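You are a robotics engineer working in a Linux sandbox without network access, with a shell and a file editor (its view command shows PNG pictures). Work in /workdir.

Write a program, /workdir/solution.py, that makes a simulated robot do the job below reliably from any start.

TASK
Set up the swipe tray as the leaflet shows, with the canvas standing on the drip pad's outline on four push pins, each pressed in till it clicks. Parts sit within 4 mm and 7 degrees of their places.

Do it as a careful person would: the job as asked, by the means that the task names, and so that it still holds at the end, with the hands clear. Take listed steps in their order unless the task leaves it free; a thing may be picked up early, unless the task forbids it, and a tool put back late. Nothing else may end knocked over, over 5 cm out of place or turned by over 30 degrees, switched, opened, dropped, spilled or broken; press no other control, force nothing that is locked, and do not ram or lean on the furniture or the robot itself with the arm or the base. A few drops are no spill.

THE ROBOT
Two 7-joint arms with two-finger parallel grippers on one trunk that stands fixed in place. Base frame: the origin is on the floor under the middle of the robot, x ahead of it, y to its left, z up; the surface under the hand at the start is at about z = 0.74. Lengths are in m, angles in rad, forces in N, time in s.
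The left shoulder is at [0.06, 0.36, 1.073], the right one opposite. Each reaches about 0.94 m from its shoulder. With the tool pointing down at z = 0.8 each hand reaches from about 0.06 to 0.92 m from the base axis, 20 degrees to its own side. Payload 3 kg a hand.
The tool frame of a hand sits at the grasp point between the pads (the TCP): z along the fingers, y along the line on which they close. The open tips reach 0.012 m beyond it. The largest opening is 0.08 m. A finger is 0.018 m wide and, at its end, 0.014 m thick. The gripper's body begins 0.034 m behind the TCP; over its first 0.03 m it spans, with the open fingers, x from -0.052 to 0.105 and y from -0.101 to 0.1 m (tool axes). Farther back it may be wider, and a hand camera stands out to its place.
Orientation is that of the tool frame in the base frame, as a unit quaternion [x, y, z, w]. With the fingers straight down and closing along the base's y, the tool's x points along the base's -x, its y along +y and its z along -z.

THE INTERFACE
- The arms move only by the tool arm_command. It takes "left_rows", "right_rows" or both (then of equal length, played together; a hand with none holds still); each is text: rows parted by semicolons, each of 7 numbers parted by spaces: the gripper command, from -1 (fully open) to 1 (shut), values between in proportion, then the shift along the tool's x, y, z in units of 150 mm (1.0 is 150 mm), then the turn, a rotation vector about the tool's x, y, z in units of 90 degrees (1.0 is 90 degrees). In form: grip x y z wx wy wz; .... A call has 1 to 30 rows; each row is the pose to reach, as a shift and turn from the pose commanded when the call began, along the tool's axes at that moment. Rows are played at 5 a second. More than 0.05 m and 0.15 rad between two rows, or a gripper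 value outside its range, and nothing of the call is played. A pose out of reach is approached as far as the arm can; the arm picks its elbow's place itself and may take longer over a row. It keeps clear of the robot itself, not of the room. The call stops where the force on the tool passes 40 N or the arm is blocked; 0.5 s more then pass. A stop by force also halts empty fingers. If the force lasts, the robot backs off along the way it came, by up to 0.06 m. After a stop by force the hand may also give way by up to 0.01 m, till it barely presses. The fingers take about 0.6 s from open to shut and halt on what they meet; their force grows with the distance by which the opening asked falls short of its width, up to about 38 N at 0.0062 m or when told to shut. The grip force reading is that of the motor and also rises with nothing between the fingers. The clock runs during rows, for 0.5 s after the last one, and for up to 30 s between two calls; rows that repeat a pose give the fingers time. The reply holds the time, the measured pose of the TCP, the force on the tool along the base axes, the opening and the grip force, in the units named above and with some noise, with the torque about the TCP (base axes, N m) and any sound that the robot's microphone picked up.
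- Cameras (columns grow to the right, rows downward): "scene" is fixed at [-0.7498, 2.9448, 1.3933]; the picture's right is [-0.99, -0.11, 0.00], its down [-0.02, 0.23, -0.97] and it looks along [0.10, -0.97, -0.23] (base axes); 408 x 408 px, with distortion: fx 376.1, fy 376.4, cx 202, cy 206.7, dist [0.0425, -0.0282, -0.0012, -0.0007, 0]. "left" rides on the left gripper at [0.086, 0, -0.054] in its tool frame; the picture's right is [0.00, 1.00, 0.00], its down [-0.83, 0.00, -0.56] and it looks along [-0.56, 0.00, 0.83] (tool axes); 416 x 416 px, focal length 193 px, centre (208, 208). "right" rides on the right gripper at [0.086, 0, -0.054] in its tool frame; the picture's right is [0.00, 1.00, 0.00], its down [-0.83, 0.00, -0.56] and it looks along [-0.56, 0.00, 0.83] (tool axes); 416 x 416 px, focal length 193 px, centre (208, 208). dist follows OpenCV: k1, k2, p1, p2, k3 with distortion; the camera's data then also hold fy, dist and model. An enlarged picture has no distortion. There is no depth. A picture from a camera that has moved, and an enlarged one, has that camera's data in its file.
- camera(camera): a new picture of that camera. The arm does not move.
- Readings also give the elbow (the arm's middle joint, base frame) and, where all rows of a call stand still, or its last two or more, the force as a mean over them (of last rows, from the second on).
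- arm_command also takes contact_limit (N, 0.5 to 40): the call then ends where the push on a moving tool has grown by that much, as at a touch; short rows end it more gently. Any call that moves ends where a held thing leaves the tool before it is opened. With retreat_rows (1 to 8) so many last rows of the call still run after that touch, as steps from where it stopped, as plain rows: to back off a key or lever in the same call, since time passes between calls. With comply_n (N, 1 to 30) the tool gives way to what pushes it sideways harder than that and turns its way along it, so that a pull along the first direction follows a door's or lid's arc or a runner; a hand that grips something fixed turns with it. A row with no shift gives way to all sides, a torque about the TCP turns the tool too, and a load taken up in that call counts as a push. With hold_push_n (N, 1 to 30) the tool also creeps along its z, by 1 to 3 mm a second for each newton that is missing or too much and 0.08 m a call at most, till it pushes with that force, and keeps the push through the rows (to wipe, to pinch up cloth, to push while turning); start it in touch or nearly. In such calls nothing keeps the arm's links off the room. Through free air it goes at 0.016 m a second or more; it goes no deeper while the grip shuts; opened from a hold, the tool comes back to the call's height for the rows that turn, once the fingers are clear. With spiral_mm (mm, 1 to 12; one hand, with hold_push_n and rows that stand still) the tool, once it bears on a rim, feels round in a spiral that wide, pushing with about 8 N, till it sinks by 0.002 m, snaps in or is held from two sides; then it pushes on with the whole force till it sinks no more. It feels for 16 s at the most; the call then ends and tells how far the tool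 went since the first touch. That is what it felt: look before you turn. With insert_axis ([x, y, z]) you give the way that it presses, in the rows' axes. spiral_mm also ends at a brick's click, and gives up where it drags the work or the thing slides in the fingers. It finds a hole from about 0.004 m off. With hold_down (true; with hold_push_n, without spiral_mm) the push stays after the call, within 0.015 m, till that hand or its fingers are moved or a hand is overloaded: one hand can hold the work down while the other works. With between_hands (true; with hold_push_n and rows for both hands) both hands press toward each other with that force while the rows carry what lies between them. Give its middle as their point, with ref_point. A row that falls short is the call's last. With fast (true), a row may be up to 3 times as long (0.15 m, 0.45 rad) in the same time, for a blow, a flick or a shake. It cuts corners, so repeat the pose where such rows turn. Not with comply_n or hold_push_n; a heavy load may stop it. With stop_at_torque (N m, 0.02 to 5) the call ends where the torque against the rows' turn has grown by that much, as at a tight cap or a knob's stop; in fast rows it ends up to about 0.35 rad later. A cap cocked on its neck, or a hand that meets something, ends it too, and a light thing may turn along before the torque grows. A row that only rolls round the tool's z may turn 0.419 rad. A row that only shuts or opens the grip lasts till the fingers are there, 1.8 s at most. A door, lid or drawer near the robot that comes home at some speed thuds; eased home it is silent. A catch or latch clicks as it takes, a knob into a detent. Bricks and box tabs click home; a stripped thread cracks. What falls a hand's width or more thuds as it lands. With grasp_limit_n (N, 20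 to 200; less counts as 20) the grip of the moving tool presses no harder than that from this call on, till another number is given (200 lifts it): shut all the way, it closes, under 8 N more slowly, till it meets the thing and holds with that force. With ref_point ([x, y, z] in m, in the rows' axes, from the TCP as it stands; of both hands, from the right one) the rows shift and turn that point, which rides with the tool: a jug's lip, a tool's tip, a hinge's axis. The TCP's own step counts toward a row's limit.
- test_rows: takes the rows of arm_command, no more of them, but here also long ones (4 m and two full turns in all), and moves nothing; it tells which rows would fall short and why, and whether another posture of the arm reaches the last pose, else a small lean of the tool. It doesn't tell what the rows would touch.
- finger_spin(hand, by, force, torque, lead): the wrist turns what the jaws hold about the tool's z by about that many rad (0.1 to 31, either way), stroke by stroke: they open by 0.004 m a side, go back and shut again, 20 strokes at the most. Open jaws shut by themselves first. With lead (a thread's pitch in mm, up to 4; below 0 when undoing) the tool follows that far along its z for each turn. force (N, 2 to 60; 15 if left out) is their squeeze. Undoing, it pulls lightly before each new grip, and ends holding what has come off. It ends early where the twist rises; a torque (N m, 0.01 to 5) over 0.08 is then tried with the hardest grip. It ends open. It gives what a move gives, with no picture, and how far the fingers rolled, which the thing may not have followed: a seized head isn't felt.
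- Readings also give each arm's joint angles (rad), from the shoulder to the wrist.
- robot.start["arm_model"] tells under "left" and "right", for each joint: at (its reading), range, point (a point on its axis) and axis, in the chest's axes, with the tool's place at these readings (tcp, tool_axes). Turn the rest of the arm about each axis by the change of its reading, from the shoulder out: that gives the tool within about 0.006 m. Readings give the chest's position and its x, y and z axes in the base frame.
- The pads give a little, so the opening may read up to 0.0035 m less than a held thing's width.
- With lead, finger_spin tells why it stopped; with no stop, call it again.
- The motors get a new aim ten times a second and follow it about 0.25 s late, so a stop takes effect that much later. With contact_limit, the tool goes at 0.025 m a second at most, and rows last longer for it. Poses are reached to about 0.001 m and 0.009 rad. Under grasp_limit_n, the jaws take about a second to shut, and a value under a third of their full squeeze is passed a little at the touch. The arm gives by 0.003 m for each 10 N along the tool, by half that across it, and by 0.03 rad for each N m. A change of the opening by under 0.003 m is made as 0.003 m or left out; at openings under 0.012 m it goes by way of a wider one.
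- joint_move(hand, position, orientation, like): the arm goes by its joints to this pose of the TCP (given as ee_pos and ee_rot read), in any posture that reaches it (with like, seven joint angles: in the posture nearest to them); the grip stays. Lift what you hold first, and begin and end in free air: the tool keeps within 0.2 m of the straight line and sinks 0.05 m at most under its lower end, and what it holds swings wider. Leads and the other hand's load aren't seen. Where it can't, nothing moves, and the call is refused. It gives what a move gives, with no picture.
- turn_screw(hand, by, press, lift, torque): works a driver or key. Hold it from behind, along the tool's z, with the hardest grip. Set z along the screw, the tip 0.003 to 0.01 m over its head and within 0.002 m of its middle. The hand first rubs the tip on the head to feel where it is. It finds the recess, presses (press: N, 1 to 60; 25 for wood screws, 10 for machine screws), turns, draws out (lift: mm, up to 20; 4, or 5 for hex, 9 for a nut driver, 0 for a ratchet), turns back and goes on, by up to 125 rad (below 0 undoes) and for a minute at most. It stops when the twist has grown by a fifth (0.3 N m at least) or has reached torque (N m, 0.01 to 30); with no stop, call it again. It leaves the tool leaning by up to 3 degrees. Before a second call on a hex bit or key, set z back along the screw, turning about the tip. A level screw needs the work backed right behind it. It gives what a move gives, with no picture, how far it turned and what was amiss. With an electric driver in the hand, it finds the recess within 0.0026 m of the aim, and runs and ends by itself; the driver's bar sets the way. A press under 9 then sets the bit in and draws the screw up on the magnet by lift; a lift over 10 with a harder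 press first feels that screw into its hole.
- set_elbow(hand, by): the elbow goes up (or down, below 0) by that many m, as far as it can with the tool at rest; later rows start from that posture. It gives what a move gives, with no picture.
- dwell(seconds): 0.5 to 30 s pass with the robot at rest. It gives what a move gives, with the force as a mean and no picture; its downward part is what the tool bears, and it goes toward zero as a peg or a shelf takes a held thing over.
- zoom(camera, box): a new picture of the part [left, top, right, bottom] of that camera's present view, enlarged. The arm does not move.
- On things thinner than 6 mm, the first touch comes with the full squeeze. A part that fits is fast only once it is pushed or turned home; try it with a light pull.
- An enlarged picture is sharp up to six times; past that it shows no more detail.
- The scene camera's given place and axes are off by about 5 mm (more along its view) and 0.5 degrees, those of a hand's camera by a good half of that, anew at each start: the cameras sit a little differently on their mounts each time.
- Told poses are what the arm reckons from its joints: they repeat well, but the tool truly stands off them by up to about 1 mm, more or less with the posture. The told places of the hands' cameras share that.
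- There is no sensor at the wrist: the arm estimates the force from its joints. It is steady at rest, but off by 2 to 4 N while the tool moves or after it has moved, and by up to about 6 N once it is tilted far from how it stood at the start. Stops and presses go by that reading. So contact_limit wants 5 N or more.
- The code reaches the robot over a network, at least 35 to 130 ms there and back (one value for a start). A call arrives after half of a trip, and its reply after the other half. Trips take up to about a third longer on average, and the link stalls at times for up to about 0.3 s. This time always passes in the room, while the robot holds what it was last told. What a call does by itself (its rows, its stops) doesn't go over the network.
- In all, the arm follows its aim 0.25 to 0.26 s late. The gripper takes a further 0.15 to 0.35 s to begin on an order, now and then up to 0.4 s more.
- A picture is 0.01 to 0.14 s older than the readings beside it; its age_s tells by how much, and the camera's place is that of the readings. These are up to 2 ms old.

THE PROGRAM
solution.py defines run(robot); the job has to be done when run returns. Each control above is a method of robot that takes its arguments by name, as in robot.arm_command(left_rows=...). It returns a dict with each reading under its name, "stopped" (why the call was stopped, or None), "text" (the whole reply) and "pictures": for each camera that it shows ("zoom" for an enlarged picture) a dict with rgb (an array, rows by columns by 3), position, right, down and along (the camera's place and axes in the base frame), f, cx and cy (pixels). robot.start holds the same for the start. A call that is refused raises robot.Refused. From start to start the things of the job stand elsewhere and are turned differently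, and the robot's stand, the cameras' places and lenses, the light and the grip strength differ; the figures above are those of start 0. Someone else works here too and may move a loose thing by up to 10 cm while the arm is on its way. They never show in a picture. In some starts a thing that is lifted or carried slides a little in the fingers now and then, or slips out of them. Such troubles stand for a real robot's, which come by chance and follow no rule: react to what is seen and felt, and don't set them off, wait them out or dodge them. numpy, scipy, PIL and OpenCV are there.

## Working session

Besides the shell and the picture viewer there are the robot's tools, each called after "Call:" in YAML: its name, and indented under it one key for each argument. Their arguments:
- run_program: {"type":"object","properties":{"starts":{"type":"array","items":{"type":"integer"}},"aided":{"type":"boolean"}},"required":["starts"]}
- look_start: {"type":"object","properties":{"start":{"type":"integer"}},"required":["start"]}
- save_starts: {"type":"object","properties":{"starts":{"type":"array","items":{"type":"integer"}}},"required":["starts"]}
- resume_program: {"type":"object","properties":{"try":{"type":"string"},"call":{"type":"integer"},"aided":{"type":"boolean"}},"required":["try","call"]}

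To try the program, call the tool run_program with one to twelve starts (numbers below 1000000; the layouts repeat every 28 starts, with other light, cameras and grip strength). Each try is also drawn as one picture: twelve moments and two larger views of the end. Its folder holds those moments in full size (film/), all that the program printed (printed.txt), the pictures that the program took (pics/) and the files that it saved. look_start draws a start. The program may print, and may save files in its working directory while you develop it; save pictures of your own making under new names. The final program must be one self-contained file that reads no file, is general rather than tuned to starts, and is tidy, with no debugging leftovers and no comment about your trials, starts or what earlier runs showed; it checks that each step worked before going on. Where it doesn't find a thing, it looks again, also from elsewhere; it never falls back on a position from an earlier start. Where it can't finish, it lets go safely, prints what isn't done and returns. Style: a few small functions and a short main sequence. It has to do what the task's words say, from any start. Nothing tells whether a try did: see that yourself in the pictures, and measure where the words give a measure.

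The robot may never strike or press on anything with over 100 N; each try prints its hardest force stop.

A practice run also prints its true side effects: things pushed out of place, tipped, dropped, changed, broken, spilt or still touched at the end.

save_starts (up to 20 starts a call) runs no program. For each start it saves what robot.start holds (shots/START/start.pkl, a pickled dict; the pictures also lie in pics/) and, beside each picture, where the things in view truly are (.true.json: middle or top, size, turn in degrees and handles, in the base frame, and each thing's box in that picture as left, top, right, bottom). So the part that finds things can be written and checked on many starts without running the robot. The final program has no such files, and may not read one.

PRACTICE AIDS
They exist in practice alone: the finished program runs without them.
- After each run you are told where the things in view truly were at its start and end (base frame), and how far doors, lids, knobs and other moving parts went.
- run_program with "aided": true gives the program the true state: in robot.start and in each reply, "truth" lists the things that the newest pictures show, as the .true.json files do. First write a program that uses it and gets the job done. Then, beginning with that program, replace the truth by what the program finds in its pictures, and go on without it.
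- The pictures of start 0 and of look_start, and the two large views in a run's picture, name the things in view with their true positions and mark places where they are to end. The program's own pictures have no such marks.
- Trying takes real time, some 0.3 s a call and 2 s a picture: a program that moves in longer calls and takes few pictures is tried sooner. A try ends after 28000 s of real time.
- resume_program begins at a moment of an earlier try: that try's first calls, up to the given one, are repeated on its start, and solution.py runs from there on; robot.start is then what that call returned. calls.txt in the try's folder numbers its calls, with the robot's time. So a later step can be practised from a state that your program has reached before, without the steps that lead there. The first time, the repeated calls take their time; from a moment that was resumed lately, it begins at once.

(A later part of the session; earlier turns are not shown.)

Call:
run_program:
  starts: [111,113,117,118,119,120,121,122,123]
  aided: true

```text
start 111: the program ran to its end; ended at 2109 s after 948 calls; force stops 1, the hardest at 45 N; side effects: none; picture: runs/035_start111/film.png
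truly, at the start (base frame, m): small blank canvas middle [0.511, 0.255, 0.757], turned 91.0 degrees; white paint pot middle [0.59, -0.345, 0.771], turned -90.0 degrees; copper paint pot middle [0.494, -0.35, 0.771], turned -78.0 degrees; teal paint pot middle [0.581, -0.465, 0.771], turned -141.0 degrees; navy paint pot middle [0.413, -0.367, 0.771], turned -131.0 degrees; umber paint pot middle [0.505, -0.44, 0.771], turned -90.0 degrees; yellow paint pot middle [0.414, -0.547, 0.762], turned -170.0 degrees; swipe card middle [0.667, -0.35, 0.787], turned 0.0 degrees; dotting stylus middle [0.664, -0.446, 0.814], turned -90.0 degrees; giant push pin middle [0.625, 0.205, 0.762], turned -153.0 degrees; giant push pin middle [0.783, 0.196, 0.752], turned 38.0 degrees; giant push pin middle [0.677, 0.221, 0.761], turned 42.0 degrees; giant push pin middle [0.645, 0.149, 0.768], turned -90.0 degrees; swipe tray leaflet middle [0.863, -0.048, 0.873], turned -82.0 degrees; swipe tray middle [0.52, -0.085, 0.773], turned -90.0 degrees; swipe board middle [0.535, -0.085, 0.767], turned -90.0 degrees
truly, at the end (base frame, m): small blank canvas middle [0.471, -0.096, 0.785], turned 89.0 degrees; white paint pot middle [0.619, 0.064, 0.775], turned -120.0 degrees; copper paint pot middle [0.62, 0.005, 0.775], turned -93.0 degrees; teal paint pot middle [0.62, -0.056, 0.775], turned -172.0 degrees; navy paint pot middle [0.62, -0.117, 0.775], turned -145.0 degrees; umber paint pot middle [0.62, -0.177, 0.775], turned -90.0 degrees; yellow paint pot middle [0.62, -0.237, 0.775], turned -11.0 degrees; swipe card middle [0.477, 0.072, 0.791], turned 90.0 degrees; dotting stylus middle [0.478, -0.245, 0.818], turned 131.0 degrees; giant push pin middle [0.53, -0.183, 0.77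], turned -57.0 degrees; giant push pin middle [0.534, -0.011, 0.769], turned 121.0 degrees; giant push pin middle [0.408, -0.181, 0.77], turned 44.0 degrees; giant push pin middle [0.412, -0.008, 0.77], turned -93.0 degrees
Not done: standing the canvas on its outline, checking the board's place, setting the white pot, setting the copper pot, setting the teal pot, setting the navy pot, setting the umber pot, setting the yellow pot, setting the card, setting the stylus.

start 113: the program ran to its end; ended at 1569 s after 721 calls; force stops 0; side effects: none; picture: runs/035_start113/film.png
truly, at the start (base frame, m): small blank canvas middle [0.387, 0.26, 0.757], turned -76.0 degrees; white paint pot middle [0.293, -0.519, 0.762], turned 129.0 degrees; copper paint pot middle [0.405, -0.345, 0.771], turned -90.0 degrees; teal paint pot middle [0.51, -0.419, 0.771], turned 140.0 degrees; navy paint pot middle [0.321, -0.335, 0.771], turned 22.0 degrees; umber paint pot middle [0.413, -0.457, 0.771], turned 25.0 degrees; yellow paint pot middle [0.516, -0.54, 0.761], turned -176.0 degrees; swipe card middle [0.567, -0.35, 0.787], turned 0.0 degrees; dotting stylus middle [0.564, -0.446, 0.814], turned -90.0 degrees; giant push pin middle [0.609, 0.352, 0.756], turned 61.0 degrees; giant push pin middle [0.545, 0.243, 0.768], turned -90.0 degrees; giant push pin middle [0.662, 0.154, 0.752], turned 118.0 degrees; giant push pin middle [0.508, 0.365, 0.756], turned 116.0 degrees; swipe tray leaflet middle [0.76, -0.135, 0.873], turned -87.0 degrees; swipe board middle [0.435, -0.085, 0.767], turned -90.0 degrees; swipe tray middle [0.42, -0.085, 0.773], turned -90.0 degrees
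truly, at the end (base frame, m): small blank canvas middle [0.377, -0.086, 0.785], turned -90.0 degrees; white paint pot middle [0.52, 0.065, 0.775], turned 114.0 degrees; copper paint pot middle [0.52, 0.004, 0.775], turned -105.0 degrees; teal paint pot middle [0.52, -0.055, 0.775], turned 170.0 degrees; navy paint pot middle [0.521, -0.115, 0.775], turned -38.0 degrees; umber paint pot middle [0.52, -0.175, 0.775], turned 40.0 degrees; yellow paint pot middle [0.522, -0.236, 0.775], turned 178.0 degrees; swipe card middle [0.378, 0.072, 0.791], turned 90.0 degrees; dotting stylus middle [0.377, -0.246, 0.818], turned -46.0 degrees; giant push pin middle [0.438, -0.172, 0.769], turned 118.0 degrees; giant push pin middle [0.316, 0.001, 0.769], turned -89.0 degrees; giant push pin middle [0.316, -0.172, 0.769], turned 46.0 degrees; giant push pin middle [0.438, 0.001, 0.769], turned 106.0 degrees
The swipe tray is set up.

start 117: the program ran to its end; ended at 1288 s after 615 calls; force stops 0; side effects: none; picture: runs/035_start117/film.png
truly, at the start (base frame, m): small blank canvas middle [0.488, 0.456, 0.757], turned -60.0 degrees; white paint pot middle [0.675, -0.342, 0.762], turned 175.0 degrees; copper paint pot middle [0.505, -0.145, 0.771], turned -90.0 degrees; teal paint pot middle [0.574, -0.276, 0.771], turned 31.0 degrees; navy paint pot middle [0.405, -0.155, 0.771], turned -155.0 degrees; umber paint pot middle [0.492, -0.275, 0.771], turned -23.0 degrees; yellow paint pot middle [0.396, -0.251, 0.771], turned -91.0 degrees; swipe card middle [0.667, -0.15, 0.787], turned 0.0 degrees; dotting stylus middle [0.664, -0.246, 0.814], turned -90.0 degrees; giant push pin middle [0.685, 0.391, 0.761], turned 35.0 degrees; giant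 push pin middle [0.645, 0.54, 0.754], turned 64.0 degrees; giant push pin middle [0.759, 0.53, 0.752], turned -118.0 degrees; giant push pin middle [0.692, 0.274, 0.761], turned -176.0 degrees; swipe tray leaflet middle [0.872, 0.094, 0.873], turned -77.0 degrees; swipe board middle [0.535, 0.115, 0.767], turned -90.0 degrees; swipe tray middle [0.52, 0.115, 0.773], turned -90.0 degrees
truly, at the end (base frame, m): small blank canvas middle [0.478, 0.116, 0.785], turned -89.0 degrees; white paint pot middle [0.622, 0.265, 0.775], turned -125.0 degrees; copper paint pot middle [0.62, 0.206, 0.775], turned -150.0 degrees; teal paint pot middle [0.62, 0.146, 0.775], turned -58.0 degrees; navy paint pot middle [0.62, 0.086, 0.775], turned 148.0 degrees; umber paint pot middle [0.62, 0.025, 0.775], turned -53.0 degrees; yellow paint pot middle [0.621, -0.034, 0.775], turned -120.0 degrees; swipe card middle [0.476, 0.273, 0.791], turned -89.0 degrees; dotting stylus middle [0.479, -0.041, 0.818], turned -89.0 degrees; giant push pin middle [0.415, 0.201, 0.77], turned -165.0 degrees; giant push pin middle [0.418, 0.028, 0.769], turned 60.0 degrees; giant push pin middle [0.54, 0.03, 0.769], turned -29.0 degrees; giant push pin middle [0.537, 0.203, 0.769], turned -149.0 degrees
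The swipe tray is set up.

start 118: the program ran to its end; ended at 1320 s after 652 calls; force stops 0; side effects: none; picture: runs/035_start118/film.png
truly, at the start (base frame, m): small blank canvas middle [0.467, 0.378, 0.757], turned -95.0 degrees; white paint pot middle [0.655, -0.204, 0.771], turned 14.0 degrees; copper paint pot middle [0.555, -0.195, 0.771], turned -90.0 degrees; teal paint pot middle [0.439, -0.198, 0.771], turned 122.0 degrees; navy paint pot middle [0.517, -0.393, 0.762], turned 180.0 degrees; umber paint pot middle [0.555, -0.29, 0.771], turned -90.0 degrees; yellow paint pot middle [0.47, -0.273, 0.771], turned 176.0 degrees; swipe card middle [0.717, -0.2, 0.787], turned 0.0 degrees; dotting stylus middle [0.714, -0.296, 0.814], turned -90.0 degrees; giant push pin middle [0.587, 0.491, 0.752], turned 130.0 degrees; giant push pin middle [0.591, 0.292, 0.761], turned 81.0 degrees; giant push pin middle [0.742, 0.294, 0.761], turned -61.0 degrees; giant push pin middle [0.62, 0.383, 0.761], turned -41.0 degrees; swipe tray middle [0.57, 0.065, 0.773], turned -90.0 degrees; swipe board middle [0.585, 0.065, 0.767], turned -90.0 degrees
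truly, at the end (base frame, m): small blank canvas middle [0.526, 0.066, 0.785], turned -90.0 degrees; white paint pot middle [0.67, 0.214, 0.775], turned -91.0 degrees; copper paint pot middle [0.671, 0.154, 0.775], turned -135.0 degrees; teal paint pot middle [0.671, 0.094, 0.775], turned 62.0 degrees; navy paint pot middle [0.671, 0.033, 0.775], turned -25.0 degrees; umber paint pot middle [0.67, -0.026, 0.775], turned -105.0 degrees; yellow paint pot middle [0.671, -0.086, 0.775], turned 161.0 degrees; swipe card middle [0.528, 0.224, 0.791], turned 90.0 degrees; dotting stylus middle [0.53, -0.093, 0.818], turned -89.0 degrees; giant push pin middle [0.465, 0.152, 0.77], turned -121.0 degrees; giant push pin middle [0.588, -0.021, 0.77], turned -30.0 degrees; giant push pin middle [0.587, 0.152, 0.769], turned -162.0 degrees; giant push pin middle [0.465, -0.021, 0.769], turned 29.0 degrees
The swipe tray is set up.

start 119: the program ran to its end; ended at 1606 s after 744 calls; force stops 0; side effects: none; picture: runs/035_start119/film.png
truly, at the start (base frame, m): small blank canvas middle [0.547, 0.37, 0.757], turned -21.0 degrees; white paint pot middle [0.796, -0.344, 0.762], turned -15.0 degrees; copper paint pot middle [0.51, -0.235, 0.771], turned -157.0 degrees; teal paint pot middle [0.653, -0.238, 0.771], turned -180.0 degrees; navy paint pot middle [0.433, -0.264, 0.771], turned -89.0 degrees; umber paint pot middle [0.536, -0.441, 0.761], turned -144.0 degrees; yellow paint pot middle [0.394, -0.439, 0.761], turned -16.0 degrees; swipe card middle [0.717, -0.25, 0.787], turned 0.0 degrees; dotting stylus middle [0.714, -0.346, 0.814], turned -90.0 degrees; giant push pin middle [0.661, 0.474, 0.752], turned 16.0 degrees; giant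 push pin middle [0.725, 0.375, 0.761], turned -12.0 degrees; giant push pin middle [0.736, 0.2, 0.761], turned -147.0 degrees; giant push pin middle [0.787, 0.459, 0.756], turned 32.0 degrees; swipe tray middle [0.57, 0.015, 0.773], turned -90.0 degrees; swipe board middle [0.585, 0.015, 0.767], turned -90.0 degrees
truly, at the end (base frame, m): small blank canvas middle [0.528, 0.015, 0.785], turned -90.0 degrees; white paint pot middle [0.67, 0.164, 0.775], turned -8.0 degrees; copper paint pot middle [0.672, 0.104, 0.775], turned -157.0 degrees; teal paint pot middle [0.671, 0.044, 0.775], turned 121.0 degrees; navy paint pot middle [0.671, -0.016, 0.775], turned -149.0 degrees; umber paint pot middle [0.671, -0.076, 0.775], turned 49.0 degrees; yellow paint pot middle [0.671, -0.137, 0.775], turned -124.0 degrees; swipe card middle [0.527, 0.17, 0.791], turned 90.0 degrees; dotting stylus middle [0.528, -0.145, 0.818], turned -88.0 degrees; giant push pin middle [0.588, 0.102, 0.769], turned -2.0 degrees; giant push pin middle [0.466, 0.101, 0.77], turned 118.0 degrees; giant push pin middle [0.589, -0.071, 0.77], turned 60.0 degrees; giant push pin middle [0.467, -0.072, 0.769], turned -17.0 degrees
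The swipe tray is set up.

start 120: the program ran to its end; ended at 1288 s after 638 calls; force stops 0; side effects: none; picture: runs/035_start120/film.png
truly, at the start (base frame, m): small blank canvas middle [0.56, 0.288, 0.757], turned -169.0 degrees; white paint pot middle [0.69, -0.295, 0.771], turned -90.0 degrees; copper paint pot middle [0.592, -0.337, 0.771], turned 169.0 degrees; teal paint pot middle [0.69, -0.432, 0.771], turned -91.0 degrees; navy paint pot middle [0.49, -0.295, 0.771], turned -120.0 degrees; umber paint pot middle [0.609, -0.426, 0.771], turned -163.0 degrees; yellow paint pot middle [0.526, -0.496, 0.762], turned 157.0 degrees; swipe card middle [0.767, -0.3, 0.787], turned 0.0 degrees; dotting stylus middle [0.764, -0.396, 0.814], turned -90.0 degrees; giant push pin middle [0.745, 0.34, 0.768], turned -90.0 degrees; giant push pin middle [0.782, 0.243, 0.761], turned -169.0 degrees; giant push pin middle [0.81, 0.377, 0.754], turned 46.0 degrees; giant push pin middle [0.72, 0.236, 0.761], turned 158.0 degrees; swipe tray middle [0.62, -0.035, 0.773], turned -90.0 degrees; swipe board middle [0.635, -0.035, 0.767], turned -90.0 degrees
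truly, at the end (base frame, m): small blank canvas middle [0.577, -0.036, 0.785], turned 90.0 degrees; white paint pot middle [0.721, 0.114, 0.775], turned -45.0 degrees; copper paint pot middle [0.72, 0.055, 0.775], turned 155.0 degrees; teal paint pot middle [0.721, -0.006, 0.775], turned -105.0 degrees; navy paint pot middle [0.722, -0.065, 0.775], turned -150.0 degrees; umber paint pot middle [0.722, -0.125, 0.775], turned -177.0 degrees; yellow paint pot middle [0.722, -0.186, 0.775], turned -56.0 degrees; swipe card middle [0.578, 0.123, 0.791], turned 90.0 degrees; dotting stylus middle [0.577, -0.194, 0.818], turned -120.0 degrees; giant push pin middle [0.516, 0.051, 0.77], turned -60.0 degrees; giant push pin middle [0.639, -0.122, 0.77], turned -91.0 degrees; giant push pin middle [0.638, 0.051, 0.769], turned 166.0 degrees; giant push pin middle [0.517, -0.122, 0.769], turned 76.0 degrees
The swipe tray is set up.

start 121: the program ran to its end; ended at 1430 s after 657 calls; force stops 0; side effects: none; picture: runs/035_start121/film.png
truly, at the start (base frame, m): small blank canvas middle [0.405, 0.428, 0.757], turned 62.0 degrees; white paint pot middle [0.503, -0.261, 0.771], turned 76.0 degrees; copper paint pot middle [0.405, -0.245, 0.771], turned -90.0 degrees; teal paint pot middle [0.515, -0.387, 0.771], turned 106.0 degrees; umber paint pot middle [0.428, -0.441, 0.761], turned 2.0 degrees; swipe card middle [0.567, -0.25, 0.787], turned 0.0 degrees; dotting stylus middle [0.564, -0.346, 0.814], turned -90.0 degrees; giant push pin middle [0.411, 0.277, 0.761], turned 142.0 degrees; giant push pin middle [0.596, 0.313, 0.761], turned -23.0 degrees; giant push pin middle [0.649, 0.153, 0.752], turned 110.0 degrees; swipe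 tray leaflet middle [0.759, -0.012, 0.873], turned -91.0 degrees; swipe board middle [0.435, 0.015, 0.767], turned -90.0 degrees; swipe tray middle [0.42, 0.015, 0.773], turned -90.0 degrees
truly, at the end (base frame, m): small blank canvas middle [0.377, 0.014, 0.785], turned 91.0 degrees; white paint pot middle [0.521, 0.166, 0.775], turned -13.0 degrees; copper paint pot middle [0.522, 0.105, 0.775], turned -120.0 degrees; teal paint pot middle [0.521, 0.046, 0.775], turned 91.0 degrees; navy paint pot middle [0.522, -0.016, 0.775], turned -123.0 degrees; umber paint pot middle [0.522, -0.076, 0.775], turned -139.0 degrees; yellow paint pot middle [0.521, -0.135, 0.775], turned 25.0 degrees; swipe card middle [0.377, 0.171, 0.791], turned -90.0 degrees; dotting stylus middle [0.379, -0.142, 0.818], turned -87.0 degrees; giant push pin middle [0.437, 0.101, 0.769], turned -179.0 degrees; giant push pin middle [0.439, -0.072, 0.77], turned 91.0 degrees; giant push pin middle [0.317, -0.073, 0.769], turned -80.0 degrees
The swipe tray is set up.

start 122: the program ran to its end; ended at 1344 s after 647 calls; force stops 0; side effects: none; picture: runs/035_start122/film.png
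truly, at the start (base frame, m): small blank canvas middle [0.54, 0.32, 0.757], turned 0.0 degrees; white paint pot middle [0.64, -0.245, 0.771], turned -90.0 degrees; copper paint pot middle [0.555, -0.245, 0.771], turned -90.0 degrees; teal paint pot middle [0.64, -0.34, 0.771], turned -90.0 degrees; navy paint pot middle [0.446, -0.26, 0.771], turned -64.0 degrees; umber paint pot middle [0.57, -0.337, 0.771], turned 83.0 degrees; swipe card middle [0.717, -0.25, 0.787], turned 0.0 degrees; dotting stylus middle [0.715, -0.346, 0.814], turned -90.0 degrees; giant push pin middle [0.736, 0.248, 0.761], turned -111.0 degrees; giant push pin middle [0.573, 0.489, 0.752], turned -129.0 degrees; giant push pin middle [0.687, 0.385, 0.768], turned -123.0 degrees; giant push pin middle [0.765, 0.14, 0.752], turned -19.0 degrees; swipe tray leaflet middle [0.902, -0.031, 0.873], turned -85.0 degrees; swipe tray middle [0.57, 0.015, 0.773], turned -90.0 degrees; swipe board middle [0.585, 0.015, 0.767], turned -90.0 degrees
truly, at the end (base frame, m): small blank canvas middle [0.528, 0.015, 0.786], turned -90.0 degrees; white paint pot middle [0.67, 0.164, 0.775], turned -73.0 degrees; copper paint pot middle [0.67, 0.105, 0.775], turned -119.0 degrees; teal paint pot middle [0.671, 0.045, 0.775], turned -75.0 degrees; navy paint pot middle [0.671, -0.015, 0.775], turned -108.0 degrees; umber paint pot middle [0.671, -0.075, 0.775], turned 83.0 degrees; yellow paint pot middle [0.671, -0.135, 0.775], turned -152.0 degrees; swipe card middle [0.527, 0.173, 0.791], turned -90.0 degrees; dotting stylus middle [0.528, -0.145, 0.818], turned -89.0 degrees; giant push pin middle [0.467, 0.101, 0.769], turned -90.0 degrees; giant push pin middle [0.467, -0.072, 0.77], turned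 15.0 degrees; giant push pin middle [0.589, 0.101, 0.77], turned -15.0 degrees; giant push pin middle [0.589, -0.072, 0.769], turned -17.0 degrees
The swipe tray is set up.

start 123: the program ran to its end; ended at 1309 s after 634 calls; force stops 0; side effects: none; picture: runs/035_start123/film.png
truly, at the start (base frame, m): small blank canvas middle [0.427, 0.319, 0.757], turned -91.0 degrees; white paint pot middle [0.59, -0.295, 0.771], turned -90.0 degrees; copper paint pot middle [0.489, -0.319, 0.771], turned 0.0 degrees; teal paint pot middle [0.573, -0.383, 0.771], turned 66.0 degrees; umber paint pot middle [0.487, -0.442, 0.771], turned 14.0 degrees; swipe card middle [0.667, -0.3, 0.787], turned 0.0 degrees; dotting stylus middle [0.664, -0.396, 0.814], turned -90.0 degrees; giant push pin middle [0.617, 0.412, 0.756], turned 96.0 degrees; giant push pin middle [0.678, 0.346, 0.761], turned 62.0 degrees; giant push pin middle [0.686, 0.111, 0.761], turned -144.0 degrees; giant push pin middle [0.773, 0.205, 0.752], turned 129.0 degrees; swipe tray leaflet middle [0.864, -0.058, 0.873], turned -92.0 degrees; swipe tray middle [0.52, -0.035, 0.773], turned -90.0 degrees; swipe board middle [0.535, -0.035, 0.767], turned -90.0 degrees
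truly, at the end (base frame, m): small blank canvas middle [0.476, -0.035, 0.785], turned -90.0 degrees; white paint pot middle [0.621, 0.113, 0.775], turned -165.0 degrees; copper paint pot middle [0.621, 0.053, 0.775], turned -30.0 degrees; teal paint pot middle [0.622, -0.006, 0.775], turned 110.0 degrees; navy paint pot middle [0.621, -0.066, 0.775], turned 33.0 degrees; umber paint pot middle [0.621, -0.127, 0.775], turned 43.0 degrees; yellow paint pot middle [0.621, -0.186, 0.775], turned -90.0 degrees; swipe card middle [0.478, 0.12, 0.791], turned 90.0 degrees; dotting stylus middle [0.477, -0.193, 0.818], turned -59.0 degrees; giant push pin middle [0.537, -0.122, 0.77], turned 180.0 degrees; giant push pin middle [0.415, -0.122, 0.769], turned 60.0 degrees; giant push pin middle [0.538, 0.051, 0.769], turned -135.0 degrees; giant push pin middle [0.416, 0.051, 0.77], turned -76.0 degrees
The swipe tray is set up.
```

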